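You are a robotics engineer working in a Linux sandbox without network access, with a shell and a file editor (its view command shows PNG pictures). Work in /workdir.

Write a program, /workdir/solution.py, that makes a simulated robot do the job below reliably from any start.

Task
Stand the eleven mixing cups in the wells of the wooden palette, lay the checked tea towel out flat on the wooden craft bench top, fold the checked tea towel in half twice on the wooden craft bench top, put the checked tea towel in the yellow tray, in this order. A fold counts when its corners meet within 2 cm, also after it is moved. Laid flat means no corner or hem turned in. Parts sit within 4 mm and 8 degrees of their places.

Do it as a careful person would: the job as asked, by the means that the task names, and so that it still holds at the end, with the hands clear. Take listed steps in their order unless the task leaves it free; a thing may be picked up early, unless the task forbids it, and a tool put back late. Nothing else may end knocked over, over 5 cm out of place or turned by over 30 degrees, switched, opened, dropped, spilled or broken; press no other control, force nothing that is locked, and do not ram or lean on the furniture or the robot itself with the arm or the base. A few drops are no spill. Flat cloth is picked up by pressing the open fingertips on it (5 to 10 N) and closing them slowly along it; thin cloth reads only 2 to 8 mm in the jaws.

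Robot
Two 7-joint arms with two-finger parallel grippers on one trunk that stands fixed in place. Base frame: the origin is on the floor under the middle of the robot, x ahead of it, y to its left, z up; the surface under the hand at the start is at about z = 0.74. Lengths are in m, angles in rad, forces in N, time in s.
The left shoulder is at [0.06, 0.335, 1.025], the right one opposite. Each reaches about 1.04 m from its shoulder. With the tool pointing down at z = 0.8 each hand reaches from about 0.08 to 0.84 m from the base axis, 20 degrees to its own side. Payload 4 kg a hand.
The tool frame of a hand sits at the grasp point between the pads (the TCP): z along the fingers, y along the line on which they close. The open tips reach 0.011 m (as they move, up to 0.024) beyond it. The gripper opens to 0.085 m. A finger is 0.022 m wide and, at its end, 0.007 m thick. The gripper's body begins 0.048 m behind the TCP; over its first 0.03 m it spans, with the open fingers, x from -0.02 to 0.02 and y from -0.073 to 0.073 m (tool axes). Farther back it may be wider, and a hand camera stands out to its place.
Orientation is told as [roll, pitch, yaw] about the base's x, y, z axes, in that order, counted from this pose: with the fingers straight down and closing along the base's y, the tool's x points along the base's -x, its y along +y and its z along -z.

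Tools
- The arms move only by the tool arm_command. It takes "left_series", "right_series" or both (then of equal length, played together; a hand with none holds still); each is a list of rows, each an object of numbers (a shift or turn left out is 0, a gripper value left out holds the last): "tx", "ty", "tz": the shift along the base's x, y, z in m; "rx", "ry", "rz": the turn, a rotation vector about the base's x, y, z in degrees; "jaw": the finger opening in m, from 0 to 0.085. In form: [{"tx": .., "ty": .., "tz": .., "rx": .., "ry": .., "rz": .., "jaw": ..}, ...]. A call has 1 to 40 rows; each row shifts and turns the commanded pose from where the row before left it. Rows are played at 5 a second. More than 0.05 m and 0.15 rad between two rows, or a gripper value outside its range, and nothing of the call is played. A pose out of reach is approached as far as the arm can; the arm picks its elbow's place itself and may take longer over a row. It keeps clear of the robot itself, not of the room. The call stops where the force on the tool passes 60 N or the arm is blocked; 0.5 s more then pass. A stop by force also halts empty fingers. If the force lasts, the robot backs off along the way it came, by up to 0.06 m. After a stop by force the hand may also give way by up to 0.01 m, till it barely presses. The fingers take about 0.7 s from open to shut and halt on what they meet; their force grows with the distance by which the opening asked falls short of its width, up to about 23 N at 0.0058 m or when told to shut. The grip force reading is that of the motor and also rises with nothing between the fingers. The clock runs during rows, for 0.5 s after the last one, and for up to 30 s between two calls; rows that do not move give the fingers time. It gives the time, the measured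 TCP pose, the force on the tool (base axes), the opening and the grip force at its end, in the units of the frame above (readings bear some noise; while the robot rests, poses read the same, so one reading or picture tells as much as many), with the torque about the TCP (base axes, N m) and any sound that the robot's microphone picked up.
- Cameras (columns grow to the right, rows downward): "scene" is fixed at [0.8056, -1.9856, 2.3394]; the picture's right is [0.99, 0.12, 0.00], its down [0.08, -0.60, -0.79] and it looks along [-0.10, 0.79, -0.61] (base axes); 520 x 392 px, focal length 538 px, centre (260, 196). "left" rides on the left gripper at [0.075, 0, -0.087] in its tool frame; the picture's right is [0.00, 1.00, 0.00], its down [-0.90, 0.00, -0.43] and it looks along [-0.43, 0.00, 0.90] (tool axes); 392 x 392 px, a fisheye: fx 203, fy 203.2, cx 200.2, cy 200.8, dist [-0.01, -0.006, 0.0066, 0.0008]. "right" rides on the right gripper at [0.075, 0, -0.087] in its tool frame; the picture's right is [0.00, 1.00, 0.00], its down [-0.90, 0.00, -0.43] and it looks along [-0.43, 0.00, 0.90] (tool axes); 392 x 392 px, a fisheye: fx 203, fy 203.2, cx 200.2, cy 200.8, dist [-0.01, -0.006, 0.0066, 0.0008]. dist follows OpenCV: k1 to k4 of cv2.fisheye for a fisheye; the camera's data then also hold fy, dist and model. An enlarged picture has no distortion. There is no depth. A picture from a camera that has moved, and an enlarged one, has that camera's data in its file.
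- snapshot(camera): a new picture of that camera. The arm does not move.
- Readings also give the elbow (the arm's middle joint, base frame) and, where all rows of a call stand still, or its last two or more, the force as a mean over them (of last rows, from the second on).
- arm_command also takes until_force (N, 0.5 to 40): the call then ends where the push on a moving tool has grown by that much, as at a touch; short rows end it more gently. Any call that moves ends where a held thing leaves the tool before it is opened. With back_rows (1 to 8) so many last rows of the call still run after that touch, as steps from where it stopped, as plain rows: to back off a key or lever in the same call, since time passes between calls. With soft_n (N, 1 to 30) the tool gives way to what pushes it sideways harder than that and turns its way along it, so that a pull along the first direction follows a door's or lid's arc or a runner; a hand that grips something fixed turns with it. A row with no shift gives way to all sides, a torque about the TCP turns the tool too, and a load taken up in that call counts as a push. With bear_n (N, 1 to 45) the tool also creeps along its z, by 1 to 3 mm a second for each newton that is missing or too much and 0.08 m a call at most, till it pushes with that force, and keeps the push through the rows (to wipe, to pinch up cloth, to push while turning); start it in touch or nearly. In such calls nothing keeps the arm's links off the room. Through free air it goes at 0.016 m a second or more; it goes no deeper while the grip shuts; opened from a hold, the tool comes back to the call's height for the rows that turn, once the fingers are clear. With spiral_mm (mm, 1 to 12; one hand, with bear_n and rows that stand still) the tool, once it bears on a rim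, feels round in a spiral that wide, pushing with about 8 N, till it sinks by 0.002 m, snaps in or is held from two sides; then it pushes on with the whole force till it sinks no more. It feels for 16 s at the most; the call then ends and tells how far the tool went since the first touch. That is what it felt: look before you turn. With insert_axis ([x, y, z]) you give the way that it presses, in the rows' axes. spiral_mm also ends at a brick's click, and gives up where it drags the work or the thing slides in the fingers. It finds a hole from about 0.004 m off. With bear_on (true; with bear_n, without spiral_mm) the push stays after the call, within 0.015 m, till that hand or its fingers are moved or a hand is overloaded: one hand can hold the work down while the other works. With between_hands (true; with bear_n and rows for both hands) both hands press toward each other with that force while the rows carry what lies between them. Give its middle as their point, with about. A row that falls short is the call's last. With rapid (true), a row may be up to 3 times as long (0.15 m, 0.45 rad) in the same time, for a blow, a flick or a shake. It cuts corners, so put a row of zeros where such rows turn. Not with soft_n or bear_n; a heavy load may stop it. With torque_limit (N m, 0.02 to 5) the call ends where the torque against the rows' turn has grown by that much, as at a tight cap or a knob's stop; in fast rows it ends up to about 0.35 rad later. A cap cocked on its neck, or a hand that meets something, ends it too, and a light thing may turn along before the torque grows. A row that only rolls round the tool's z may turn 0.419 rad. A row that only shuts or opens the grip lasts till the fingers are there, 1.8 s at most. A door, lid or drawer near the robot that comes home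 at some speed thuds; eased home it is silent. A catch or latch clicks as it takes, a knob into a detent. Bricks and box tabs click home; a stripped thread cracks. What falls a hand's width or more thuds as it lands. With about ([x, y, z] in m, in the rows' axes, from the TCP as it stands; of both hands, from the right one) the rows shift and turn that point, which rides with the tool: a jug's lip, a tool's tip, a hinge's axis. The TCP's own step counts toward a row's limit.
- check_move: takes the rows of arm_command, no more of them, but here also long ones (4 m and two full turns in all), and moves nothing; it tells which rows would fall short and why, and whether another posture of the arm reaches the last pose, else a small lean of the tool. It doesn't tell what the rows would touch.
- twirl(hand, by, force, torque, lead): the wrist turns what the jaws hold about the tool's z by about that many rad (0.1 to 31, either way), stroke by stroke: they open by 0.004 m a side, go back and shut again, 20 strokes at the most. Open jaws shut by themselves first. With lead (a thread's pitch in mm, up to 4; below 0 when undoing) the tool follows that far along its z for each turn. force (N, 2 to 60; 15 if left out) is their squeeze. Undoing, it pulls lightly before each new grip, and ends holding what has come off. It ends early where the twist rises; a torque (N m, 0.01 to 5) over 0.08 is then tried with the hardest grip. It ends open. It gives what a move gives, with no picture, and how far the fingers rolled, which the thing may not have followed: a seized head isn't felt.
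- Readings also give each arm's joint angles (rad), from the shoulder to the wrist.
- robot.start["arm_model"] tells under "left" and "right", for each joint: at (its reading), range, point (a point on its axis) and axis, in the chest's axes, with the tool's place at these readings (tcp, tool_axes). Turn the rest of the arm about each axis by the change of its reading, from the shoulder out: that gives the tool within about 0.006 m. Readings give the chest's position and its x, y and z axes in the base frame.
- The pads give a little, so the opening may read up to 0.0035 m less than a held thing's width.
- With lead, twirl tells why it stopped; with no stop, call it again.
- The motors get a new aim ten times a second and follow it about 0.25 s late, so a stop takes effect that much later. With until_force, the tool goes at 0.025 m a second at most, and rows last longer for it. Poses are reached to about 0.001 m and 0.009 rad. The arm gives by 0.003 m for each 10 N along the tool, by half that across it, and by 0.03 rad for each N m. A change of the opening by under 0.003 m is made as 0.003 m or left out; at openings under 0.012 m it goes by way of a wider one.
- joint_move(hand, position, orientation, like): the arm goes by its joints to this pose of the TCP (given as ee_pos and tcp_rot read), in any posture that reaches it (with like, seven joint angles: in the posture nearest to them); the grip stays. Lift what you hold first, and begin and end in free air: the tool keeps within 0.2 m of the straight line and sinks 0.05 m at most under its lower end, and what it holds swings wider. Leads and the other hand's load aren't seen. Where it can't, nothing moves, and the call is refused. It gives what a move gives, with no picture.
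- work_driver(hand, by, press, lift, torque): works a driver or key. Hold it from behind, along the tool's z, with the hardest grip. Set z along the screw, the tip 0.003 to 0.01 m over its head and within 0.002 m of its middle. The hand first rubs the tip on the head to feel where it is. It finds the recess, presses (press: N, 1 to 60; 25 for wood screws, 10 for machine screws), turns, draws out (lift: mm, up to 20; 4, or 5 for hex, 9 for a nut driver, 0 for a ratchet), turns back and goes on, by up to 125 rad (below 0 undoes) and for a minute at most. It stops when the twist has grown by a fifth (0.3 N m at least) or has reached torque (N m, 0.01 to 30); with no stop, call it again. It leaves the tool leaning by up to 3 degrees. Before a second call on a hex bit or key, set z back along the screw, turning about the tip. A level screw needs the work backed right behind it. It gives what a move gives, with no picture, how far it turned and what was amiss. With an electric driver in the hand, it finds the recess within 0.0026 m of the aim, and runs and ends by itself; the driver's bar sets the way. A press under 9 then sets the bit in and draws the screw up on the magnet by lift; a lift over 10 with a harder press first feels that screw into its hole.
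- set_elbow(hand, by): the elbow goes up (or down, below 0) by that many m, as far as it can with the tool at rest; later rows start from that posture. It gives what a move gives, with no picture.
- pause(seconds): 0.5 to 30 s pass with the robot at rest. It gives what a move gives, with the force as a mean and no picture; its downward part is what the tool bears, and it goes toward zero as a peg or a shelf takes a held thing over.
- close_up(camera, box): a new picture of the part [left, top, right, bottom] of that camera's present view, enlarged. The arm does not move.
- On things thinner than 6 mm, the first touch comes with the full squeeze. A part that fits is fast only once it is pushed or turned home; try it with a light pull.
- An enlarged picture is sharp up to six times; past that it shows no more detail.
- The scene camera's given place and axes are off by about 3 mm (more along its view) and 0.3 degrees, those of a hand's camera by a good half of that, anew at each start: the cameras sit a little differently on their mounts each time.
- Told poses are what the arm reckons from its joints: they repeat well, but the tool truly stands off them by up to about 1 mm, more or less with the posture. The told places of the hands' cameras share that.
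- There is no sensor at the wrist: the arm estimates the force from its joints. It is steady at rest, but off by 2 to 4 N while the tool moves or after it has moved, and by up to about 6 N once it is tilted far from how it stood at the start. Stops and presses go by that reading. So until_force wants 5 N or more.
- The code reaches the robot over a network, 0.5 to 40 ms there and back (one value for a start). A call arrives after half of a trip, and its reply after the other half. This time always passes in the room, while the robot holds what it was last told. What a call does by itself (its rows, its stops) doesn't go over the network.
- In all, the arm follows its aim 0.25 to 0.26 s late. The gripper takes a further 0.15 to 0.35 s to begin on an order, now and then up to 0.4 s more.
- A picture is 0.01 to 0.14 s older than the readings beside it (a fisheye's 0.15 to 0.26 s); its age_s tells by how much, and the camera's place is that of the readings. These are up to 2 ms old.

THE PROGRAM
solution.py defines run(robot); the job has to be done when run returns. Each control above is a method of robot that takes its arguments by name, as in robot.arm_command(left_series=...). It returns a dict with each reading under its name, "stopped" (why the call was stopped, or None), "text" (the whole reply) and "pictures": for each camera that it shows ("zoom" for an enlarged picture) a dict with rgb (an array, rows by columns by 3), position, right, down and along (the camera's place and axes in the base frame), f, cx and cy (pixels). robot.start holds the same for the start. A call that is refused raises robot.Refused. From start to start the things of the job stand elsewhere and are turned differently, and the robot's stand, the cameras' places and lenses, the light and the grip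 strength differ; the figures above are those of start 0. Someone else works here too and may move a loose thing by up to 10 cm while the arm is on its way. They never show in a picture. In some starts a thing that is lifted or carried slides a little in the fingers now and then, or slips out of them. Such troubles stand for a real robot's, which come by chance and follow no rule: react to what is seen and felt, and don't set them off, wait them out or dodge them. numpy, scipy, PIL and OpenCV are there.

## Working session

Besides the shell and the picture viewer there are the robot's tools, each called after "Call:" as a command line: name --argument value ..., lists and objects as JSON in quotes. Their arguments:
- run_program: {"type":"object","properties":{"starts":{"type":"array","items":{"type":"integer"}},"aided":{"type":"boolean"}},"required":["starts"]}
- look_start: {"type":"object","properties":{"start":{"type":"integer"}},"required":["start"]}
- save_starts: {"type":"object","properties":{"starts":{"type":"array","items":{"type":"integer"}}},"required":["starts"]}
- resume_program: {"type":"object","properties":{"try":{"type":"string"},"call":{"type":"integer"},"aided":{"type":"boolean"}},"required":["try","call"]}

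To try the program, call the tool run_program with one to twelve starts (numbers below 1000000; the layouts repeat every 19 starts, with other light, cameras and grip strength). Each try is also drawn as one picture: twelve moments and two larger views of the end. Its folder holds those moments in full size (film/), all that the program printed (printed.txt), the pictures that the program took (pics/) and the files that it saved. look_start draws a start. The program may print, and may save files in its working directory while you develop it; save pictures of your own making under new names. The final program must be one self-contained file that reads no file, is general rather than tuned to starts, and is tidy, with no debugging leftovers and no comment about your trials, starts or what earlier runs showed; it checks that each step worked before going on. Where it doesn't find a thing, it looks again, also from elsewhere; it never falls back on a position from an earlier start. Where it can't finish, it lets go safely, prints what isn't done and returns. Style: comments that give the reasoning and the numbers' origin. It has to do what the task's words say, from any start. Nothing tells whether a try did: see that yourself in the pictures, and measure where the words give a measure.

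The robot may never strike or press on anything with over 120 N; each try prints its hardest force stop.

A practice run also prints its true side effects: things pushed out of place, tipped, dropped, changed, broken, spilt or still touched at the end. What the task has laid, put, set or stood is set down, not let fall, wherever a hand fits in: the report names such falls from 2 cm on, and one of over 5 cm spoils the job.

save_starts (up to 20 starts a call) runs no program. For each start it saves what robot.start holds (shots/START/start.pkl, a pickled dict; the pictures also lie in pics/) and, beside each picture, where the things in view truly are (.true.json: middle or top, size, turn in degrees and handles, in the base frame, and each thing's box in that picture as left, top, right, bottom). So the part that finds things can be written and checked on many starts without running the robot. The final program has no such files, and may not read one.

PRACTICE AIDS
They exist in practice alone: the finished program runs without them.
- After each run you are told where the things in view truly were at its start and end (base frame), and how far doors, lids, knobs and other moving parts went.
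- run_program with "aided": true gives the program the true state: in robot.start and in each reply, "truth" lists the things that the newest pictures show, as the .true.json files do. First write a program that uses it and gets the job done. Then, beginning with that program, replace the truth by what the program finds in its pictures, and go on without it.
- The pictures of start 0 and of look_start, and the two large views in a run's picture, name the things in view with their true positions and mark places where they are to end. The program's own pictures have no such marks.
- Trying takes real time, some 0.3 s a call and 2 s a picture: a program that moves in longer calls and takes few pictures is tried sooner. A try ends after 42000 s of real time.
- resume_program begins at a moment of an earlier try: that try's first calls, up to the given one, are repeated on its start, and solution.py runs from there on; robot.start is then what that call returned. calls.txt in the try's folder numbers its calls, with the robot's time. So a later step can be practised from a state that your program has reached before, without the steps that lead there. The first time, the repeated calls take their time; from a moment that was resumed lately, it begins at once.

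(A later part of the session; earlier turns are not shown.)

```bash
cd /workdir; cat src/p9* src/p0* src/p1*
```

```text
# ----------------------------------------------------------------------------------------
# The job
# ----------------------------------------------------------------------------------------

STEPS = STAND, SPREAD, FOLD, PUT_AWAY = ("stand the cups in the wells", "lay the towel out flat",
                                         "fold the towel twice", "put the towel in the tray")
LANE_WIDTH = TOWEL_LENGTH + 0.12  # at first there may be as little as 0.26 m


class TowelJob:
    """The tray is slid aside to make room for the flat towel, and put back afterwards."""

    def __init__(self, eyes, board, edge_x, done):
        self.eyes, self.done = eyes, done
        eyes.arms.move({"right": resting_pose("right", 90)}, rapid=True)
        tray, _ = find_tray(eyes)
        self.lane = Lane(edge_x, board.corners[:, 1].max(), tray)
        self.hands = ClothHands(eyes, self.lane)
        self.tray_home = tray
        # In the second fold the slanting left hand needs 0.14 m beside the towel.
        left_y = max(self.lane.right_y + LANE_WIDTH, strip_place(self.lane)[1] + TOWEL_WIDTH / 2 + 0.14)
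        spare = max(left_y + TRAY_SIZE[1] / 2 - tray.centre[1], 0)
        self.tray_aside = Rectangle(tray.centre + [0, spare], 0.0, TRAY_SIZE)

    def may_start_afresh(self):
        return self.eyes.arms.time < TIME_LIMIT - 500

    def move_tray(self, goal):
        recover(self.hands)
        self.hands.rest("right")
        tray, _ = find_tray(self.eyes, self.lane.tray.centre)
        self.lane.tray = slide_tray(self.eyes, tray, goal)

    def check_folds(self, packet):
        """A fold that is amiss cannot be mended. Only if there is no time to spread the towel
        afresh is it put away as it is."""
        self.done.discard(FOLD)
        log('RESULT est', round(1000 * packet.corner_gap(), 1))  # DEV
        if packet.fills_its_size() and packet.corner_gap() < CORNER_GAP:
            self.done.add(FOLD)
        elif self.may_start_afresh():
            raise Trouble("the corners of the folded towel do not meet")

    def check_in_tray(self, packet):
        tray = self.lane.tray
        packet = packet.seen_in(self.hands.look(tray.centre, 0.3, TRAY_FLOOR_Z + 4 * LAYER))
        log('in tray by', tray.outside(packet.view.edge).max())  # DEV
        self.check_folds(packet)
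        if tray.outside(packet.view.edge).max() > 0:
            raise Trouble("the towel is not all in the tray")

    def put_away(self, packet):
        view = packet.view
        beside = [view.box.centre[0], view.edge[:, 1].max() + 0.09 + TRAY_SIZE[1] / 2]
        self.move_tray(Rectangle(np.array(beside), 0.0, TRAY_SIZE))
        for _ in range(3):
            view = self.hands.look(view.centre, 0.3, CLOTH_Z + 3 * LAYER)
            self.check_folds(packet.seen_in(view))
            try:
                put_in_tray(self.hands, view)
                break
            except Slipped as trouble:
                report(trouble)
                recover(self.hands)
        self.check_in_tray(packet)
        self.move_tray(self.tray_home)
        self.check_in_tray(packet)
        self.done.add(PUT_AWAY)

    def attempt(self):
        self.done -= {SPREAD, FOLD}
        self.move_tray(self.tray_aside)
        view = spread(self.hands)
        log('FLAT')  # DEV
        if lies_flat(view, FLAT_MISFIT + 0.07):
            self.done.add(SPREAD)
        packet = fold_again(self.hands, fold_once(self.hands, TopLayer.of_flat(view)))
        self.check_folds(packet)
        self.put_away(packet)

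    def do(self):
        for _ in range(10):
            try:
                self.attempt()
                return
            except Trouble as trouble:
                if not self.may_start_afresh():
                    print(f"Leaving the towel, because {trouble}.")
                    break
                report(trouble)
        self.done.discard(FOLD)
        self.move_tray(self.tray_home)


def withdraw(arms):
    """Set down whatever a hand may still hold, let go and clear the bench."""
    for hand in HANDS:
        try:
            if arms.opening(hand) > 0.0005 and arms.readings[f"{hand}_gripper_force"] > 5:
                height = arms.aim[hand][2] - BENCH_Z - tip_length(0.0)
                arms.shift([hand], z=0.01 - height, until_force=8)
                arms.set_jaws([hand], arms.opening(hand) + 0.012)
            arms.shift([hand], z=max(BENCH_Z + 0.2 - arms.aim[hand][2], 0.0))
        except Trouble as trouble:
            print(f"The {hand} hand stays where it is, because {trouble}.")


def run(robot):
    eyes = Eyes(Arms(robot))
    done = set()
    try:
        for hand in reversed(HANDS):
            eyes.arms.go_home(hand)
            eyes.balance(hand)
        eyes.arms.move({"left": resting_pose("left")}, rapid=True)
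        cups = CupJob(eyes)
        cups.do()
        dev_cups_result(eyes, cups)  # DEV
        done.add(STAND)
        towel = TowelJob(eyes, cups.board, cups.edge_x, done)
        DEV['towel'] = towel  # DEV
        towel.do()
        towel.hands.rest("left")
        done.discard(STAND)
        cups.do()  # the swinging towel may have brushed one
        dev_cups_result(eyes, cups)  # DEV
        done.add(STAND)
    except Trouble as trouble:
        print(f"Stopping, because {trouble}.")
        log('STOP', trouble)  # DEV
        withdraw(eyes.arms)
    for step in STEPS:
        print(f"{'Done' if step in done else 'NOT done'}: {step}.")
"""Stand eleven mixing cups in a palette, then spread, fold and put away a tea towel.

Everything is found with the two hand cameras: the scene camera stands somewhere else at
each start and may see next to nothing. Their pictures are projected onto level planes of
known height, which gives metric top views without any depth.

Lengths are in m, forces in N and angles in degrees, unless a comment says otherwise.
"""
import itertools
from dataclasses import dataclass, replace
from functools import cached_property

import cv2
import numpy as np
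from scipy import ndimage
from scipy.optimize import least_squares, minimize
from scipy.spatial.transform import Rotation

HANDS = ("left", "right")
SIDE = {"left": 1, "right": -1}
OTHER = {"left": "right", "right": "left"}
UP = np.array([0.0, 0.0, 1.0])
BENCH_Z = 0.74  # from the robot's data sheet


class Trouble(Exception):
    """A step did not go as planned; the caller may look again and retry."""


class Slipped(Trouble):
    """What a hand held has left its fingers."""


class OutOfSight(Trouble):
    """A picture does not show what it was taken for."""


def report(trouble):
    print(f"Trying again, because {trouble}.")
    log('TROUBLE', trouble)  # DEV


def unit(vector):
    vector = np.asarray(vector, float)
    return vector / max(np.linalg.norm(vector), 1e-12)


def direction(angle):
    """The level unit vector at this angle from the base's x."""
    return np.array([np.cos(np.radians(angle)), np.sin(np.radians(angle))])


def bearing(vector):
    return float(np.degrees(np.arctan2(vector[1], vector[0])))


def wrap(angle, about=0.0, period=360.0):
    """The equivalent of an angle that lies nearest to `about`."""
    return about + (angle - about + period / 2) % period - period / 2


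def cross(a, b):
    return a[0] * b[1] - a[1] * b[0]


def at_height(xy, z):
    xy = np.asarray(xy, float)[..., :2]
    return np.concatenate([xy, np.full(xy.shape[:-1] + (1,), z)], axis=-1)


def climb(score, start, steps):
    """The parameters near `start` at which a score is highest; `steps` are the first strides."""
    simplex = np.vstack([np.zeros(len(steps)), np.eye(len(steps))])
    best = minimize(lambda x: -score(start + x * steps), simplex[0], method="Nelder-Mead",
                    options={"initial_simplex": simplex, "xatol": 0.03, "fatol": 1.0})
    return start + best.x * steps
# ----------------------------------------------------------------------------------------
# Arms
#
# A pose is [x, y, z, heading, lean about x, lean about y] of the TCP. With no lean the
# fingers point down, the camera sits towards the heading and the jaws close across it.
# The heading is never wrapped, so a path cannot wind the wrist the wrong way round.
# ----------------------------------------------------------------------------------------

SHOULDER = {hand: np.array([0.06, 0.335 * SIDE[hand], 1.025]) for hand in HANDS}
UPPER_ARM, FOREARM, WRIST_TO_TCP = 0.421, 0.314, 0.310  # between the arm model's joints
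WRIST_SPANS = 0.265, 0.722  # shoulder to wrist; the elbow's range allows 0.244 to 0.735
FINGER_WIDTH, FINGER_THICKNESS, JAW_MAX = 0.022, 0.007, 0.085
CAMERA_IN_TOOL = np.array([0.075, 0.0, -0.087])
ROW_KEYS = ("tx", "ty", "tz", "rx", "ry", "rz")
ROW_SHIFT, ROW_TURN, CALL_ROWS = 0.04, 8.3, 40  # inside arm_command's limits


def tip_length(opening):
    """How far the fingertips reach beyond the TCP: they swing on an arc, fitted to the
    data sheet's 0.024 m when shut and 0.011 m when open."""
    return 0.024 - 0.055 + np.sqrt(0.055 ** 2 - (opening / 2 - 0.007) ** 2)


SHUT_TIP = (0.0, 0.0, tip_length(0.0))


def tool_axes(pose):
    lean = Rotation.from_rotvec([pose[4], pose[5], 0.0], degrees=True)
    turn = Rotation.from_euler("z", pose[3], degrees=True)
    return (lean * turn).as_matrix() @ np.diag([1.0, -1.0, -1.0])


def tool_pose(point, heading, lean=0.0, towards=None, offset=(0.0, 0.0, 0.0)):
    """The pose that puts `offset` (tool frame) at `point`, with the fingers swung by `lean`
    from straight down towards a bearing (by default the heading)."""
    x, y = lean * direction(heading if towards is None else towards)
    pose = np.array([0.0, 0.0, 0.0, heading, y, -x])
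    pose[:3] = np.asarray(point, float) - tool_axes(pose) @ np.asarray(offset, float)
    return pose


def pose_of(position, axes, near_heading):
    """The pose that has these tool axes."""
    up = -axes[:, 2]
    lean = unit([-up[1], up[0], 0.0]) * np.arccos(np.clip(up[2], -1.0, 1.0))
    heading = bearing(Rotation.from_rotvec(-lean).apply(axes[:, 0]))
    return np.array([*position, wrap(heading, near_heading), *np.degrees(lean[:2])])


def shifted(pose, x=0.0, y=0.0, z=0.0):
    return pose + np.array([x, y, z, 0.0, 0.0, 0.0])


def azimuth(hand, point):
    """The heading at which the last joint is in the middle of its range."""
    return bearing(np.asarray(point)[:2] - SHOULDER[hand][:2])


def wrist_offset(hand, pose):
    return pose[:3] - WRIST_TO_TCP * tool_axes(pose)[:, 2] - SHOULDER[hand]


def elbow_offset(wrist):
    """Where the elbow is when it points upward; both as seen from the shoulder."""
    span, along = np.linalg.norm(wrist), unit(wrist)
    cosine = min((UPPER_ARM ** 2 + span ** 2 - FOREARM ** 2) / (2 * UPPER_ARM * span), 1.0)
    return UPPER_ARM * (cosine * along + np.sqrt(1 - cosine ** 2) * unit(UP - along[2] * along))


def wrist_angles(hand, pose):
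    """With the elbow up: how far the wrist is bent, and how far its last joint is turned."""
    wrist = wrist_offset(hand, pose)
    x, y, z = unit(wrist - elbow_offset(wrist)) @ tool_axes(pose)
    return bearing((z, np.hypot(x, y))), wrap(bearing((x, y)), pose[3] - azimuth(hand, pose))


def in_reach(hand, pose):
    """Whether elbow and wrist stay short of their ends; the wrist's is at 117 degrees."""
    span = np.linalg.norm(wrist_offset(hand, pose))
    return WRIST_SPANS[0] < span < WRIST_SPANS[1] and wrist_angles(hand, pose)[0] < 109


def clearance(poses):
    """The gap between the two arms, whose own guard lets the cameras touch. Each arm is a
    chain of balls of 0.045 m radius; the one for the camera reaches 0.095 m from the axis."""
    balls = []
    for hand, pose in poses.items():
        wrist = wrist_offset(hand, pose)
        palm, camera = pose[:3] + [[0.0, 0.0, -0.05], [0.05, 0.0, -0.1]] @ tool_axes(pose).T
        joints = [palm, SHOULDER[hand] + wrist, SHOULDER[hand] + elbow_offset(wrist), SHOULDER[hand]]
        balls.append(np.vstack([camera, *(np.linspace(a, b, 12) for a, b in zip(joints, joints[1:]))]))
    return np.linalg.norm(balls[0][:, None] - balls[1], axis=-1).min() - 2 * 0.045


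def drawn_in(hand, pose):
    """The nearest pose that the elbow's range allows: the straight way between two poses in
    reach may leave it."""
    wrist = wrist_offset(hand, pose)
    return shifted(pose, *(unit(wrist) * np.clip(np.linalg.norm(wrist), *WRIST_SPANS) - wrist))


def reaching_pose(hand, point, heading, offset):
    """A pose in free air, leaning away from the shoulder no more than the reach demands."""
    for lean in sorted(range(-40, 65, 5), key=abs):
        pose = tool_pose(point, heading, lean, azimuth(hand, point), offset)
        if in_reach(hand, pose):
            return pose
    raise Trouble(f"the {hand} hand cannot reach {np.round(point, 2)}")


class Arms:
    """Absolute moves on top of arm_command's relative rows."""

    def __init__(self, robot):
        self.robot = robot
        self.readings = robot.start
        self.aim = {}      # the commanded pose, which the robot does not tell
        self.samples = {}  # how many readings that estimate rests on
        self.still = True
        if "t" not in self.readings: self.readings = robot.pause(seconds=0.5)  # DEV
        for hand in HANDS:
            self.resync(hand, 0.0)

    def call(self, control, **arguments):
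        try:
            reply = getattr(self.robot, control)(**arguments)
        except self.robot.Refused as refusal:
            raise Trouble(f"{control} was refused: {refusal}") from refusal
        if "t" in reply:
            self.readings, self.still = reply, control == "pause"
        dev_call(control, arguments, reply)  # DEV
        return reply

    @property
    def time(self):
        return self.readings["t"]

    def opening(self, hand):
        return self.readings[f"{hand}_gripper_width"]

    def force(self, hand):
        return np.array(self.readings[f"{hand}_wrist_force"])

    def pose(self, hand, near_heading=None):
        """The measured pose."""
        told = Rotation.from_euler("xyz", self.readings[f"{hand}_tcp_rot"]).as_matrix()
        return pose_of(self.readings[f"{hand}_ee_pos"], told @ np.diag([-1.0, 1.0, -1.0]),
                       self.aim[hand][3] if near_heading is None else near_heading)

    def resync(self, hand, near_heading=None):
        self.aim[hand] = self.pose(hand, near_heading)
        self.samples[hand] = 0

    def rows(self, paths, shift, turn):
        """Rows through the hands' waypoints, in step, and the pose that each row aims at."""
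        aims = {hand: [self.aim[hand]] for hand in paths}
        for waypoints in zip(*(np.atleast_2d(path) for path in paths.values())):
            legs = [goal - aims[hand][-1] for hand, goal in zip(paths, waypoints)]
            need = max(max(np.linalg.norm(leg[:3]) / shift,
                           (abs(leg[3]) + np.linalg.norm(leg[4:])) / turn) for leg in legs)
            for hand, goal in zip(paths, waypoints):
                poses = np.linspace(aims[hand][-1], goal, int(need) + 2)[1:]
                aims[hand].extend(drawn_in(hand, pose) for pose in poses)
        rows = {hand: [] for hand in paths}
        for hand, poses in aims.items():
            for a, b in zip(poses, poses[1:]):
                swing = Rotation.from_matrix(tool_axes(b) @ tool_axes(a).T)
                values = [*(b - a)[:3], *swing.as_rotvec(degrees=True)]
                rows[hand].append(dict(zip(ROW_KEYS, map(float, values))))
        return rows, aims

    def can_move(self, paths):
        rows, _ = self.rows(paths, 0.3, 45.0)
        reply = self.call("check_move", **{f"{hand}_series": rows[hand] for hand in paths})
        return not any("would fall short" in key for key in reply)

    def move(self, paths, jaw=(), step=ROW_SHIFT, rapid=False, **options):
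        """Take each hand through its waypoints. Returns False if until_force ended the
        move, and raises Trouble if anything else kept a hand from arriving."""
        # Rapid rows turn no faster than others, since that would swing the elbow out.
        rows, aims = self.rows(paths, 2.5 * step if rapid else step, ROW_TURN)
        if rapid:
            options["rapid"] = True
            for hand in paths:
                self.raise_elbow(hand)
        for hand in paths:
            widths = jaw.get(hand, ()) if isinstance(jaw, dict) else jaw
            for row, width in zip(rows[hand], np.atleast_1d(widths)):
                row["jaw"] = float(width)
        for first in range(0, len(next(iter(rows.values()))), CALL_ROWS):
            part = {f"{hand}_series": rows[hand][first:first + CALL_ROWS] for hand in paths}
            reply = self.call("arm_command", **part, **options)
            why = reply["stopped"] or next((f"{key}: {reply[key]}" for key in reply
                                            if "out of reach" in key), None)
            if why:
                for hand in paths:
                    passed = np.array(aims[hand][first:first + CALL_ROWS + 1])[:, 3]
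                    self.resync(hand, (passed.min() + passed.max()) / 2)
                if "as much as was asked" in why:
                    return False
                raise (Slipped if "left the tool" in why else Trouble)(why)
        for hand in paths:
            if "bear_n" in options:  # the tool has crept off the path
                self.samples[hand] = 0
            # Readings scatter by 1 mm about the commanded pose, so they are averaged.
            goal = aims[hand][-1]
            self.samples[hand] = min(self.samples[hand] + 1, 6)
            self.aim[hand] = goal + (self.pose(hand, goal[3]) - goal) / self.samples[hand]
        return True

    def raise_elbow(self, hand, tolerance=0.08):
        """The elbow drifts as the arm picks its own posture, and a wall may stand 0.2 m beside it."""
        upright = SHOULDER[hand] + elbow_offset(wrist_offset(hand, self.pose(hand)))
        if np.linalg.norm(self.readings[f"{hand}_elbow"] - upright) > tolerance:
            log('  elbow', hand, self.readings[f"{hand}_elbow"] - upright)  # DEV
            self.call("set_elbow", hand=hand, by=0.1)

    def shift(self, hands, x=0.0, y=0.0, z=0.0, **options):
        return self.move({hand: shifted(self.aim[hand], x, y, z) for hand in hands}, **options)

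    def set_jaws(self, hands, *widths, **options):
        """One standing row for each of the widths."""
        rows = [{"jaw": float(width)} for width in widths]
        reply = self.call("arm_command", **{f"{hand}_series": rows for hand in hands}, **options)
        if options or reply["stopped"]:
            for hand in hands:
                self.resync(hand)

    def settle(self):
        """Pictures are 0.25 s old, and that long before a move ends the hand is still under way."""
        if not self.still:
            self.call("pause", seconds=0.7)

    def is_flipped(self, hand):
        """Whether the wrist has bent through straight, which turns its range round."""
        return np.cos(self.readings[f"{hand}_joint angles"][4]) < -0.5

    def go_home(self, hand):
        """Into a known posture, elbow up and every rolling joint near the middle of its
        range: the arms may start with the wrist wound almost to either of its ends."""
        self.call("joint_move", hand=hand, position=[0.42, 0.335 * SIDE[hand], 1.08],
                  orientation=[0.0, 0.0, np.pi], like=[0.0, 0.2, 0.0, 1.6, 0.0, 1.3, 0.0])
        self.resync(hand, 0.0)
```

```bash
cd /workdir; cat src/p6* src/p2*
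```

```text
# ----------------------------------------------------------------------------------------
# Seeing the towel
#
# It measures 8 x 6 checks. A pink stripe runs along two sides of every check, and stripes
# are red where they cross. So one corner has a stripe along both its hems, the opposite
# one along neither, and the other two along one hem each.
# ----------------------------------------------------------------------------------------

CHECK, STRIPE = 0.0488, 0.0145
TOWEL_LENGTH, TOWEL_WIDTH = 8 * CHECK, 6 * CHECK
TOWEL_DIAGONAL = np.hypot(TOWEL_LENGTH, TOWEL_WIDTH)
LAYER = 0.002
CLOTH_Z = BENCH_Z + LAYER
# The pattern's misfit is 0.06 to 0.13 at a flat corner and up to 0.2 at a wavy one. Where a
# fold only looks like a corner, it is 0.22 or more.
REAL_MISFIT = 0.21


def stripe_at(distance):
    """1 on a stripe and 0 off it, at this distance from a striped hem; blurred like a picture."""
    off_middle = np.abs(wrap(distance - STRIPE / 2, period=CHECK))
    return np.clip(0.5 + (STRIPE / 2 - off_middle) / 0.004, 0.0, 1.0)


@dataclass
class Corner:
    """A point that juts out of the towel's outline."""
    point: np.ndarray
    hems: np.ndarray  # unit vectors along its two sides
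    stripes: tuple    # for each, 1 if it sets out across a stripe, and -1 if across white
    misfit: float     # how unlike a real, flat corner it looks

    @property
    def real(self):
        return self.misfit < REAL_MISFIT

    @property
    def inward(self):
        return unit(self.hems.sum(axis=0))

    def facing(self, point):
        """The same corner, with that hem first which leads towards a point."""
        order = 1 if (self.hems[0] - self.hems[1]) @ (point - self.point) > 0 else -1
        return Corner(self.point, self.hems[::order], self.stripes[::order], self.misfit)


@dataclass
class Hem:
    """A stretch of hem by which the towel can be lifted."""
    ends: tuple  # as corners that face each other; the first one is real
    length: float

    @property
    def flat(self):
        return self.ends[1].real


class TowelView(TopView):
    """A top view with the towel picked out."""

    def __init__(self, pictures, low, high, edge_x, z=CLOTH_Z):
        super().__init__(pictures, low, high, z, 0.001)
        usable = self.seen & (self.xy[..., 0] > edge_x)
        usable &= self.brightness > np.median(self.brightness[usable]) - 0.95  # no grippers
        # Wood is no more red than yellow; the squares are by 0.8, or by 0.5 when blurred.
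        squares = opened(usable & (self.redness - self.yellowness > 0.35), 2)
        if self.area(squares) < STRIPE ** 2:
            raise OutOfSight("the towel is not in sight")
        # The cloth next to the red squares shows what its colours are in this light.
        beside = usable & (cv2.dilate(squares.astype(np.uint8), disc(12)) > 0)
        beside &= ~squares
        cloth_level = np.percentile(self.yellowness[beside], 35)
        paleness = np.clip((cloth_level + 0.16 - self.yellowness) / 0.12, 0.0, 1.0)
        pale = usable & (paleness > 0.5)
        pale &= self.redness > np.percentile(self.redness[beside & pale], 15) - 0.17  # not green
        pale = opened(pale | squares, 2)
        self.cloth = ndimage.binary_fill_holes(largest_part(closed(pale, 2), squares))
        self.bare = usable & (paleness < 0.5)
        self.cover = cv2.GaussianBlur(np.float32(~self.bare | self.cloth), (0, 0), 1.5)
        # 0 for white, 1 for pink and 2 for red: the number of stripes at each place.
        white = np.percentile(self.redness[self.cloth], 25)
        self.stripes = np.interp(self.redness - white, [0.0, 0.165, 0.8], [0, 1, 2])
        self.edge = self.outline(self.cloth)
        self.centre = self.xy[self.cloth].mean(axis=0)
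        self.cut_off = self.sample(ndimage.distance_transform_edt(self.seen), self.edge) < 6

    @cached_property
    def corners(self):
        """The sharp points of the outline, those most like a real corner first."""
        edge = ndimage.gaussian_filter1d(self.edge, 2.0, axis=0, mode="wrap")
        ahead, behind = np.roll(edge, -18, axis=0) - edge, np.roll(edge, 18, axis=0) - edge
        angles = np.degrees(np.arctan2(cross(ahead.T, behind.T), (ahead * behind).sum(axis=1)))
        angles %= 360
        sharpest = angles == ndimage.minimum_filter1d(angles, 25, mode="wrap")
        sharpest &= ~self.cut_off
        found = [self.match_corner(edge[i], bearing(ahead[i]), bearing(ahead[i]) + angles[i])
                 for i in np.flatnonzero(sharpest & (angles < max(135, angles.min() + 15)))]
        if not found:
            raise OutOfSight("no tip of the towel shows")
        return sorted(found, key=lambda corner: corner.misfit)

    def shortfall(self, point):
        """How near the outline comes to a point."""
        return np.linalg.norm(self.edge - point, axis=1).min()

    def match_pattern(self, guess, u, v, depth, phase=0.0):
        """Fit a patch of the pattern, and any bare bench beside it, near a guess. Its points
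        lie u and v along the guess's hems, and `depth` inside the cloth's edge."""
        on_cloth, by_hem = depth > 0.002, (depth < 0.01) & (u + v < 0.045) & (depth.min() < 0)
        cover = np.clip(0.5 + depth[by_hem] / 0.004, 0.0, 1.0)
        pattern = stripe_at(guess.stripes[0] * (u + phase)) + stripe_at(guess.stripes[1] * v)

        def placed(fit):
            hems = direction([bearing(hem) for hem in guess.hems] + fit[2:4]).T
            return guess.point + fit[:2], hems

        def misfits(fit):
            point, hems = placed(fit)
            xy = point + (np.stack([u, v], axis=1) * (1 + fit[4:])) @ hems
            return np.concatenate([
                (self.sample(self.stripes, xy) - pattern)[on_cloth] / np.sqrt(on_cloth.sum()),
                (self.sample(self.cover, xy[by_hem]) - cover) / np.sqrt(2 * by_hem.sum() + 1),
                # Cloth shears and wrinkles a little, but hardly stretches.
                [0.4 * hems[0] @ hems[1], *fit[4:]]])

        best = least_squares(misfits, np.zeros(6), x_scale=[0.002, 0.002, 4, 4, 0.05, 0.05],
                             max_nfev=20, ftol=1e-3)
        return Corner(*placed(best.x), guess.stripes, float(np.linalg.norm(best.fun)))

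    def match_corner(self, point, first, second):
        """The kind of corner that best fits a point of the outline whose sides run at these
        bearings."""
        u, v = np.mgrid[-0.009:0.075:0.003, -0.009:0.075:0.003]
        u, v = u[u + v < 0.105], v[u + v < 0.105]
        square = direction((first + second) / 2 + np.array([-45, 45])).T
        corner = min((self.match_pattern(Corner(point, square, stripes, 0), u, v, np.minimum(u, v))
                      for stripes in itertools.product((1, -1), repeat=2)),
                     key=lambda match: match.misfit)
        # The pattern fits a corner whose very tip is turned in, but the outline stops short.
        corner.misfit += 15 * max(self.shortfall(corner.point) - 0.005, 0)
        if not corner.real:
            corner.point, corner.hems = point, direction([first, second]).T
        return corner

    def follow_hem(self, corner):
        """Follow a real corner's first hem, half a check at a time, as far as the pattern fits,
        and yield the stretches that end beside the bare bench. If nothing lies across the hem,
        the one to the crumpled tip at its other end comes last."""
        u, v = (grid.ravel() for grid in np.mgrid[-0.058:-0.003:0.003, 0.003:0.058:0.003])
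        length, stride = 1.5 * CHECK, CHECK / 2
        end = replace(corner, point=corner.point + length * corner.hems[0])
        while length < TOWEL_LENGTH - stride / 2:
            guess = replace(end, point=end.point + stride * end.hems[0])
            match = self.match_pattern(guess, u, v, v, length + stride)
            if match.misfit > 0.3 or np.linalg.norm(match.point - guess.point) > 0.008:
                break
            end, length = match, length + stride
            beside, within = [[-0.005, -0.01], [-0.03, -0.01]], [[-0.006, 0.006]]
            if end.real and self.is_bare(end.point + beside @ end.hems) \
                    and not self.is_bare(end.point + within @ end.hems):
                yield Hem((corner, replace(end, hems=end.hems * [[-1], [1]])), length)
        for tip in self.corners:
            chord = tip.point - corner.point
            distance = np.linalg.norm(chord)
            if not tip.real and length < distance < TOWEL_LENGTH + 0.02 \
                    and chord @ corner.hems[0] > distance * np.cos(np.radians(14)):
                beside = np.linspace(corner.point, tip.point, 10) - 0.02 * corner.hems[1]
                if length > 0.6 * distance or self.is_bare(beside):
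                    yield Hem((corner, tip), distance)

    @cached_property
    def box(self):
        return Rectangle.around(self.edge)

    def square_corner(self, *signs):
        """Where two sides meet if the towel lies square to the base; the signs of x and y tell
        which corner. The sides are taken 3 cm from it, because its tip may be round."""
        inner = max(self.box.corners, key=lambda corner: corner @ signs) - 0.03 * np.array(signs)
        offsets = (self.edge - inner) * signs
        bands = [self.edge[(offsets[:, axis] > 0) & (np.abs(offsets[:, 1 - axis]) < 0.012), axis]
                 for axis in (0, 1)]
        if min(map(len, bands)) < 10:
            raise OutOfSight("a corner of the towel does not show")
        return np.array([np.median(band) for band in bands])

    @cached_property
    def outer_corners(self):
        """The corners nearest to those of the box: near right, far right, far left, near left."""
        points = sorted(self.box.corners, key=lambda point: bearing(point - self.box.centre))
        return [min(self.corners, key=lambda corner, point=point: np.linalg.norm(corner.point - point))
                for point in points]

    @property
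    def share(self):
        """How much of the towel's area it covers."""
        return self.area(self.cloth) / (TOWEL_LENGTH * TOWEL_WIDTH)

    @property
    def is_open(self):
        """Whether no more than a small corner can be turned in."""
        return bool(self.share > 0.97)

    def is_bare(self, points):
        return self.sample(self.cover, points).mean() < 0.25

    def is_whole(self, hem):
        end = hem.ends[1]
        return hem.flat and self.is_bare(end.point + [[-0.01, 0.01], [-0.01, 0.03]] @ end.hems)

    @cached_property
    def hems(self):
        """The best first: a whole hem, else the longest; a crumpled end counts against it."""
        def merit(hem):
            quality = 1 + 2 * self.is_whole(hem) - sum(end.misfit for end in hem.ends)
            return hem.length + CHECK * hem.flat * quality

        found = [hem for corner in self.corners if corner.real for along in corner.hems
                 for hem in self.follow_hem(corner.facing(corner.point + along))]
        return sorted(found, key=merit, reverse=True)


@dataclass
class TopLayer:
    """The uppermost layer of the flat or folded towel. A place on it is counted from one of its
    corners, along the long hem and along the short one."""
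    view: TowelView
    axes: np.ndarray
    stripes: np.ndarray  # as those of a corner
    size: np.ndarray

    @classmethod
    def of_flat(cls, view):
        corner = min(view.outer_corners, key=lambda corner: corner.misfit)
        axes = view.box.axes * np.sign(view.box.axes @ (view.centre - corner.point))[:, None]
        stripes = corner.facing(corner.point + axes[0]).stripes
        return cls(view, axes, np.array(stripes), np.array([TOWEL_LENGTH, TOWEL_WIDTH]))

    def seen_in(self, view):
        """The same layer in a new view, with its corner at the far right."""
        left = view.box.leftward[0]
        return replace(self, view=view, axes=np.array([direction(bearing(left) + 90), left]))

    def find(self, place):
        """Where a place lies, by the phase of the stripes in the check around it. The outline
        alone would be misled by wrinkles, and by lower layers that stick out."""
        view = self.view
        guess = view.centre + (place - self.size / 2) @ self.axes
        local = (view.xy[view.cloth] - guess) @ self.axes.T
        weights = view.stripes[view.cloth] * (np.abs(local).max(axis=1) < CHECK / 2)
        wave = weights @ np.exp(2j * np.pi * (local + place - self.stripes * STRIPE / 2) / CHECK)
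        return guess + np.angle(wave) / (2 * np.pi) * CHECK @ self.axes

    def outline(self):
        """That of all layers, as places on this one."""
        places = np.array(list(itertools.product(
            *(np.linspace(0.04, side - 0.04, round(side / CHECK)) for side in self.size))))
        points = at_height([self.find(place) for place in places], 1)
        return at_height(self.view.edge, 1) @ np.linalg.lstsq(points, places, rcond=None)[0]

    def least_gap(self):
        """How near the four corners of the once folded towel can come in the second fold, whose
        inner layer gains 8 mm. A lower layer that lies askew or is longer shows in the outline."""
        u, v = self.outline().T
        by_hem = (u > 0.005) & (u < 0.04)
        sides = [np.median(v[by_hem & (side * (v - TOWEL_WIDTH / 2) > 0)]) for side in (-1, 1)]
        leftward = TOWEL_WIDTH - sum(sides)
        longer = max(-np.median(u[(np.abs(v - across) < 0.02) & (u < 0.1)])
                     for across in (0.035, TOWEL_WIDTH - 0.035))
        log('  strip longer', round(longer * 1000, 1), 'leftward', round(leftward * 1000, 1))  # DEV
        return np.hypot(longer, max(abs(leftward), abs(leftward + 0.008)))

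    def corner_gap(self):
        """How far apart the four corners of the twice folded towel lie. A longer layer shows in
        the outline. The lowest one may be shorter and hidden, but its corner is the mirror
        image of the top one in the second fold."""
        u, v = self.outline().T
        # A corner ends 1 to 2 mm short of where its hems would meet.
        top, longest = 0.0015 + np.array([(0, 0), (u[v < 0.04].min(), v[u < 0.04].min())])
        on_fold = (v > 0.75 * self.size[1]) & (u > 0.015) & (u < 0.15)
        slope, width = np.polyfit(u[on_fold], v[on_fold], 1)
        mirrored = -slope * TOWEL_WIDTH, 2 * width - TOWEL_WIDTH + 0.01  # the loop takes up 1 cm
        lowest = np.clip(mirrored, longest, (max(u.max() - self.size[0], longest[0]), np.inf))
        log('  layers', (np.array([top, longest, lowest]) * 1000).round().tolist())  # DEV
        return max(np.linalg.norm(a - b) for a, b in itertools.combinations((top, longest, lowest), 2))

    def fills_its_size(self):
        """Layers that miss each other by 2 cm make the towel 1 cm larger if they lie in line,
        and widen the box around it if they lie askew."""
        view = self.view
        sides = np.sqrt(12 * np.linalg.eigvalsh(np.cov(view.xy[view.cloth].T)))  # of a rectangle
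        body, box = sides - sorted(self.size), np.sort(view.box.size) - sorted(self.size)
        dev_gap(view, body, box)  # DEV
        return np.abs(body).max() < 0.009 and box.max() < 0.017
# ----------------------------------------------------------------------------------------
# Cameras and top views
# ----------------------------------------------------------------------------------------

WOOD_COLOUR = np.array([0.10, 0.18])  # the bench's redness and yellowness, if grey has none


def camera_coordinates(picture, points):
    offset = np.asarray(points, float) - picture["position"]
    return offset @ picture["right"], offset @ picture["down"], offset @ picture["along"]


def project(picture, points):
    """Pixel (column, row) of points in the base frame."""
    x, y, z = camera_coordinates(picture, points)
    if picture.get("model") == "fisheye":
        radius = np.hypot(x, y) + 1e-12
        angle = np.arctan2(radius, z)
        scale = angle * np.polyval([*picture["dist"][::-1], 1.0], angle ** 2) / radius
    else:
        scale = 1.0 / np.maximum(z, 1e-6)
    return np.stack([picture["cx"] + picture["f"] * x * scale,
                     picture["cy"] + picture.get("fy", picture["f"]) * y * scale], axis=-1)


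def along_ray(eye, points, z):
    """Where the lines of sight to these points pass a height."""
    return eye + (points - eye) * (eye[2] - z) / (eye[2] - points[..., 2:])


def colours(rgb, cast, blur=0.8):
    """Redness log(R/G), yellowness log(G/B) and log brightness. Ratios are the same in sun
    and shade, and a camera's colour cast only adds a constant to them."""
    logs = np.log(cv2.GaussianBlur(rgb.astype(np.float32), (0, 0), blur) + 4.0)
    ratios = -np.diff(logs) - np.float32(cast)
    return ratios[..., 0], ratios[..., 1], logs.max(axis=-1)


def disc(radius):
    size = 2 * max(1, round(radius)) + 1
    return cv2.getStructuringElement(cv2.MORPH_ELLIPSE, (size, size))


def opened(mask, radius):
    return cv2.morphologyEx(mask.astype(np.uint8), cv2.MORPH_OPEN, disc(radius)) > 0


def closed(mask, radius):
    return cv2.morphologyEx(mask.astype(np.uint8), cv2.MORPH_CLOSE, disc(radius)) > 0


def largest_part(mask, weight=None):
    """The connected part of a mask that is biggest, or that holds most of `weight`."""
    labels, count = ndimage.label(mask)
    sizes = ndimage.sum(mask if weight is None else weight, labels, range(1, count + 1))
    return labels == 1 + np.argmax(sizes) if count else mask


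class TopView:
    """Hand camera pictures projected onto a level plane: rows run along x, columns along y.
    Where pictures overlap, the later one wins."""

    def __init__(self, pictures, low, high, z, cell):
        self.low, self.z, self.cell = np.asarray(low, float), z, cell
        self.eye = np.asarray(pictures[-1]["position"])
        axes = [np.arange(a, b, cell) for a, b in zip(low, high)]
        self.xy = np.stack(np.meshgrid(*axes, indexing="ij"), axis=-1)
        points = at_height(self.xy, z)
        self.rgb = np.zeros(points.shape, np.uint8)
        self.seen = np.zeros(points.shape[:2], bool)
        for picture in pictures:
            pixels = project(picture, points).astype(np.float32)
            x, y, along = camera_coordinates(picture, points)
            # The hand's own fingers begin 7 degrees below the lens axis, and the fisheye's
            # image circle ends 59 degrees from it.
            good = (y < 0.12 * along) & (np.hypot(x, y) < 1.65 * along)
            good &= np.all((pixels >= 0) & (pixels <= picture["rgb"].shape[0] - 1), axis=-1)
            self.rgb[good] = cv2.remap(picture["rgb"], pixels, None, cv2.INTER_LINEAR)[good]
            self.seen |= good
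        self.redness, self.yellowness, self.brightness = colours(self.rgb, pictures[-1]["cast"])

    def sample(self, layer, xy):
        """A layer's values at points of the plane."""
        index = np.moveaxis((np.asarray(xy) - self.low) / self.cell, -1, 0)
        return ndimage.map_coordinates(layer, index, output=float, order=1, mode="nearest")

    def outline(self, mask):
        """The longest outline in a mask, counter-clockwise, a point for each cell."""
        contours, _ = cv2.findContours(mask.astype(np.uint8), cv2.RETR_EXTERNAL,
                                       cv2.CHAIN_APPROX_NONE)
        return self.low + self.cell * max(contours, key=len)[:, 0, ::-1]

    def area(self, mask):
        return np.count_nonzero(mask) * self.cell ** 2

    def at_level(self, xy, z):
        """Where something that shows at a point of this plane is, if its height is z."""
        return along_ray(self.eye, at_height(xy, self.z), z)[..., :2]


class Eyes:
    """The hand cameras."""

    def __init__(self, arms):
        self.arms = arms
        self.mount_error = {hand: np.zeros(3) for hand in HANDS}  # in the tool frame
        self.cast = {hand: np.zeros(2) for hand in HANDS}
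        self.last = {}  # each camera's last snapshot, and the pose that it was taken at

    def balance(self, hand):
        """Find the colour cast, of up to 0.1, while the hand looks down on the bench: most of
        what is a little red and yellow there is the bench itself."""
        x, y = self.arms.pose(hand)[:2]
        view = TopView([self.snapshot(hand)], (x - 0.05, y - 0.4), (x + 0.4, y + 0.4), BENCH_Z, 0.004)
        warm = view.seen & (view.redness > 0) & (view.yellowness > 0.1) & (view.yellowness < 0.45)
        self.cast[hand] += np.median([view.redness[warm], view.yellowness[warm]], axis=1) - WOOD_COLOUR
        log('cast', hand, self.cast[hand])  # DEV

    def corrected(self, hand, picture):
        error = tool_axes(self.arms.pose(hand)) @ self.mount_error[hand]
        return dict(picture, position=np.asarray(picture["position"]) - error, cast=self.cast[hand])

    def snapshot(self, hand):
        self.arms.settle()
        picture = self.corrected(hand, self.arms.call("snapshot", camera=hand)["pictures"][hand])
        self.last[hand] = picture, self.arms.pose(hand)
        return picture

    def close_up(self, hand, low, high, z):
        """An enlarged picture of a level rectangle. The camera rides on the tool, so any
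        earlier snapshot tells where in the present view that lies."""
        self.arms.settle()
        (picture, then), now = self.last[hand], self.arms.pose(hand)
        corners = at_height(list(itertools.product(*zip(low, high))), z)
        in_tool = (corners - now[:3]) @ tool_axes(now)
        pixels = project(picture, then[:3] + in_tool @ tool_axes(then).T)
        size = picture["rgb"].shape[0]
        first = np.clip(pixels.min(axis=0), 0, size - 20)
        last = np.clip(pixels.max(axis=0), first + 20, size)
        reply = self.arms.call("close_up", camera=hand, box=[*first.tolist(), *last.tolist()])
        return self.corrected(hand, reply["pictures"]["zoom"])

    def tiles(self, hand, low, high, z, count=2):
        """Close-ups that cover a level rectangle in count x count parts."""
        size = np.subtract(high, low) / count
        return [self.close_up(hand, low + size * tile, low + size * tile + size, z)
                for tile in itertools.product(range(count), repeat=2)]


def viewing_pose(hand, xy, height, heading=0.0):
    """The pose with the camera this high above a point of the bench. With the fingers down
    it sees 31 degrees to either side along the heading, and far more across it."""
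    return reaching_pose(hand, at_height(xy, BENCH_Z + height), heading, CAMERA_IN_TOOL)


def resting_pose(hand, heading=0.0):
    """Out of the other hand's way and sight."""
    return tool_pose([0.42, 0.34 if hand == "left" else -0.42, 1.03], heading)
```

```bash
cd /workdir; cat dev/hooks.py; cat dev/y3.py; cat dev/est_data.py dev/t_est.py; cat dev/build.py
```

```text
# ---- dev hooks ----
import time as _time, pickle as _pickle
_T0=_time.time(); _LOG=open('log.txt','a',buffering=1); DEV=dict(t=0,calls=0,truth=[],n=0)
np.set_printoptions(precision=4,suppress=True,linewidth=200,legacy='1.25')
def log(*a):
    print(f"[{DEV['calls']} {DEV['t']:.0f}s {_time.time()-_T0:.0f}r]",*[round(x,4) if isinstance(x,float) else x for x in a],file=_LOG)
def dev_call(c,args,r):
    DEV['calls']+=1; DEV['t']=r.get('t',DEV['t'])
    if r.get('truth'): DEV['truth']=r['truth']
    x=[f'{k}: {v}' for k,v in r.items() if 'out of reach' in k or 'fall short' in k or 'sound' in k or 'hear' in k]
    if r.get('left_elbow',[0,0])[1]>max(DEV.get('el',0)+0.02,0.40): DEV['el']=r['left_elbow'][1]; log('  ELBOW y',DEV['el'])
    if r['stopped'] or x and c!='set_elbow': log('  !!',c,(r['stopped'] or '')[:110],*[s[:200] for s in x])
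def true_thing(name):
    return next((t for t in DEV['truth'] if name in t['name']),None)
def log_towel(tag=''):
    t=true_thing('tea towel')
    if t: log('  TRUE',tag,t['own_corners'],t['lies_open'],t['top_z'])
def dump(tag,**data):
    DEV['n']+=1; _pickle.dump(dict(data,truth=DEV['truth']),open(f"d{DEV['n']:03d}_{tag}.pkl",'wb'))
def show(tag,view,lines=(),texts=()):
    DEV['n']+=1; im=view.rgb[...,::-1].copy()
    px=lambda p: np.round((np.asarray(p)[...,:2]-view.low)[...,::-1]/view.cell).astype(np.int32)
    for pts,col in lines: cv2.polylines(im,[px(pts)],False,col,1,cv2.LINE_AA)
    for p,s in texts:
        for col,th in(((0,0,0),3),((255,255,255),1)): cv2.putText(im,s,tuple(int(v) for v in np.minimum(px(p)+4,[im.shape[1]-8*len(s),im.shape[0]-3])),0,0.45,col,th)
    cv2.imwrite(f"v{DEV['n']:03d}_{tag}_{DEV['calls']}.jpg",im)
def scene_shot(arms,p,r=0.3):
    try: scene_shot_(arms,p,r)
    except Exception as e: log('no scene shot',repr(e)[:60])
def scene_shot_(arms,p,r=0.3):
    if 'sc' not in DEV: DEV['sc']=arms.robot.start['pictures'].get('scene') or arms.call('snapshot',camera='scene')['pictures']['scene']
    c=DEV['sc']; u,v=project(c,p); w=c['f']*r/camera_coordinates(c,p)[2]
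    rep=arms.call('close_up',camera='scene',box=[float(x) for x in(max(0,u-w*1.3),max(0,v-w),min(520,u+w*1.3),min(392,v+w))])
    DEV['n']+=1; cv2.imwrite(f"v{DEV['n']:03d}_scene_{DEV['calls']}.jpg",rep['pictures']['zoom']['rgb'][...,::-1])
def hand_shot(arms,h,tag,box=(110,130,290,310)):
    rep=arms.call('close_up',camera=h,box=np.clip(box,0,392).tolist())
    DEV['n']+=1; cv2.imwrite(f"v{DEV['n']:03d}_{tag}_{DEV['calls']}.jpg",rep['pictures']['zoom']['rgb'][...,::-1])
def dev_towel(view,pictures,lane,tag='towel'):
    dump(tag,pictures=pictures,low=view.low,high=view.xy[-1,-1],edge_x=lane.edge_x); DEV['n']-=1
    C=view.corners; t=true_thing('tea towel')
    L=[([k.point+0.02*k.hems[0],k.point,k.point+0.02*k.hems[1]],(0,160,0) if k.real else (0,255,255)) for k in C]
    L+=[([e.point+0.006*e.hems[1] for e in h.ends],(255,128,0)) for h in view.hems]
    if t: L+=[([np.array(q[:2])+0.004*direction(a) for a in range(0,361,45)],(255,0,0)) for q in t['own_corners']]
    show(tag,view,L,[(k.point,f'{k.stripes.count(1)}:{k.misfit:.2f}') for k in C if k.misfit<0.45])
    log('look',[(k.point.round(3).tolist(),k.stripes.count(1),round(k.misfit,2)) for k in C if k.misfit<0.45],'hems',list({(id(h.ends[0])):round(h.length/CHECK,1) for h in view.hems[::-1]}.values())); log_towel()
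import os as _os
START=int(__import__('re').findall(r'start(\d+)',_os.getcwd())[0]) if 'start' in _os.getcwd() else -1
RNG=np.random.default_rng(abs(START))
class OutOfTime(Exception): pass
def dev_budget():
    if _time.time()-_T0>DEV.get('budget',1e9): raise OutOfTime()
def true_cups(): return [t for t in DEV['truth'] if 'mixing' in t['name']]
def dev_true_cup(cup):
    T=sorted(true_cups(),key=lambda t:np.linalg.norm(t['centre']-cup.centre))
    if T: log('  ERR',((cup.centre-T[0]['centre'])*1000).round(1),round(cup.tilt),T[0]['tilt'])
def dev_gap(view,body,box):
    t=true_thing('tea towel'); g=None
    if t:
        C=np.array(t['own_corners']); D=np.linalg.norm(C[:,None]-C,axis=-1)*1000; g=np.sort(D[np.triu_indices(4,1)]).round()[[0,1] if view.share>0.4 else [0,2,5]]
    log('RESULT',g,'share',round(view.share,3),'body',(body*1000).round(),'box',(box*1000).round())
def dev_cups_result(eyes,cups):
    if not DEV['truth']: return log('CUPS done')
    eyes.snapshot('right'); tp=true_thing('palette')
    W=well_centres(Rectangle(np.array(tp['centre'][:2]),tp['yaw'],PALETTE_SIZE) if tp else cups.palette); T=true_cups()
    log('CUPS',len(T),bool(tp),max(np.linalg.norm(t['centre'][:2]-W,axis=1).min() for t in T),sorted({t['centre'][2] for t in T}),max(t['tilt'] for t in T))
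def both_shots(arms,tag):
    for h in HANDS: hand_shot(arms,h,tag,(100,120,300,320))
    log_towel(tag)
OPT=dict(over=[0.03,0.037],depth3=[0.03,0.04],tipw=[0.04,0.055])
def dev_choice(k):
    o=OPT[k]; v=o[RNG.integers(len(o))]
    if len(o)>1: log('  VARIANT',k,v)
    return v

_run=run
def run(robot):
    import traceback
    DEV['budget']=BUDGET
    try:
        _run(robot); log('JOB END')
        while _time.time()-_T0<BUDGET-2200 and DEV['t']<1500: DEV['towel'].do()
    except OutOfTime: log('END budget')
    except Exception: log('CRASH',traceback.format_exc()); raise
BUDGET=6500
_least_gap=TopLayer.least_gap
def _lg(self):
    g=_least_gap(self)
    return min(g,0.017) if g<0.024 else g
TopLayer.least_gap=_lg
# cache the views of each fold attempt: python3 dev/est_data.py RUN
import sys,pickle,os; sys.path.insert(0,'/workdir/dev')
from folds import *
import sol as so
so.log=lambda *a:None; so.dev_gap=lambda *a:None
def view_at(d,call,z,before=False):
    F={int(f.split('_')[-1][:-4]):f for f in glob.glob(d+'/v*_towel_*.jpg')}
    c=max(k for k in F if k<=call); D=pickle.load(open(d+'/d'+os.path.basename(F[c])[1:4]+'_towel.pkl','rb'))
    return so.TowelView(D['pictures'],D['low'],D['high'],D['edge_x'],z)
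def labels(a):
    C=a['res'][0][1]; H=a['Tcarried'][0]; F=a['flat']
    sides=[np.linalg.norm(F[(i+1)%4]-F[i]) for i in range(4)]
    k=int(np.argmin([sides[0]+sides[2],sides[1]+sides[3]])); h1,h2=[k,k+1],[k+2,(k+3)%4]
    top,low=(h1,h2) if H[h1,0].mean()>H[h2,0].mean() else (h2,h1)
    tl,tr=sorted(top,key=lambda i:-C[i,1]); bl,br=sorted(low,key=lambda i:-C[i,1])
    return [bl,tl,tr,br]
def best_layer(view,size):
    # the stripe senses that fit best stand in for the tracked ones
    def score(st):
        L=so.TopLayer(view,None,np.array(st),np.array(size)).seen_in(view)
        p=np.array(size)/2; return np.linalg.norm(L.find(p)-view.centre),L
    return min((score(st) for st in so.itertools.product((1,-1),repeat=2)),key=lambda q:q[0])[1]
if __name__=='__main__':
    out=[]
    for a in A:
        if not a['res']: continue
        o=labels(a); r=dict(name=f"{a['start']}@{a['call']}",flat=view_at(a['dir'],a['call'],so.CLOTH_Z),flatC=a['flat'][o])
        r['strip']=view_at(a['dir'],a['res'][0][0],so.CLOTH_Z+so.LAYER); r['stripC']=a['res'][0][1][o]; r['packets']=[]
        seen=set()
        for n,C,s in a['res']:
            if ('share 0.2' in s or 'share 0.3' in s) and n not in seen:
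                seen.add(n); tray=len(seen)>2
                r['packets'].append((view_at(a['dir'],n,so.TRAY_FLOOR_Z+4*so.LAYER if tray else so.CLOTH_Z+3*so.LAYER),C[o]))
        out.append(r)
    for r in out:
        for v in [r['flat'],r['strip']]+[p[0] for p in r['packets']]:
            for k in ('redness','yellowness','brightness'): delattr(v,k)
    pickle.dump(out,open(f'/tmp/est_{run}.pkl','wb'))
    print(len(out))
import sys,pickle; sys.argv=['x','074']; sys.path.insert(0,'/workdir/dev')
from est_data import *
R=pickle.load(open('/tmp/est_074.pkl','rb')); X=[]
for r in R:
    v=r['flat']; P=np.array([c.point for c in v.outer_corners])*1000; F=r['flatC']; C=r['stripC']
    bl,tl,tr,br=[np.argmin(np.linalg.norm(P-q[:2],axis=1)) for q in F]
    sh=lambda Q:(np.sum((Q[0]-Q[2])**2)-np.sum((Q[1]-Q[3])**2))/4/293
    L=so.TopLayer.of_flat(v)
    places=np.array(list(so.itertools.product(*(np.linspace(0.04,side-0.04,round(side/so.CHECK)) for side in L.size))))
    pts=np.array([L.find(p) for p in places]); M=np.linalg.lstsq(so.at_height(places,1),pts,rcond=None)[0]
    Q=so.at_height([[0,0],[L.size[0],0],L.size,[0,L.size[1]]],1)@M*1000
    Q=Q[[np.argmin(np.linalg.norm(Q-q[:2],axis=1)) for q in F]]
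    skew=(C[0,1]-C[1,1]+C[3,1]-C[2,1])/2
    X.append([sh(F[:,:2]),sh(P[[bl,tl,tr,br]]),sh(Q),skew]); print(r['name'],np.round(X[-1],1),(F[:,2]-741).round())
X=np.array(X)
for k in range(3):
    p=np.polyfit(X[:,k],X[:,3],1); print(p,np.std(X[:,3]-np.polyval(p,X[:,k])))
import sys,glob
parts=[open(f).read().strip('\n') for f in sorted(glob.glob('/workdir/src/p*.py'))]
s='\n\n\n'.join(parts)+'\n'
if sys.argv[1:]==['final']:
    s=''.join(l for l in s.splitlines(True) if not l.rstrip().endswith('# DEV'))
else:
    open('/workdir/dev/sol.py','w').write(s+open('/workdir/dev/hooks.py').read().replace("open('log.txt','a',buffering=1)","__import__('sys').stdout"))
    s+=open('/workdir/dev/hooks.py').read()+''.join(open(f).read() for f in sys.argv[1:])
compile(s,'solution.py','exec')
open('/workdir/solution.py','w').write(s)
```

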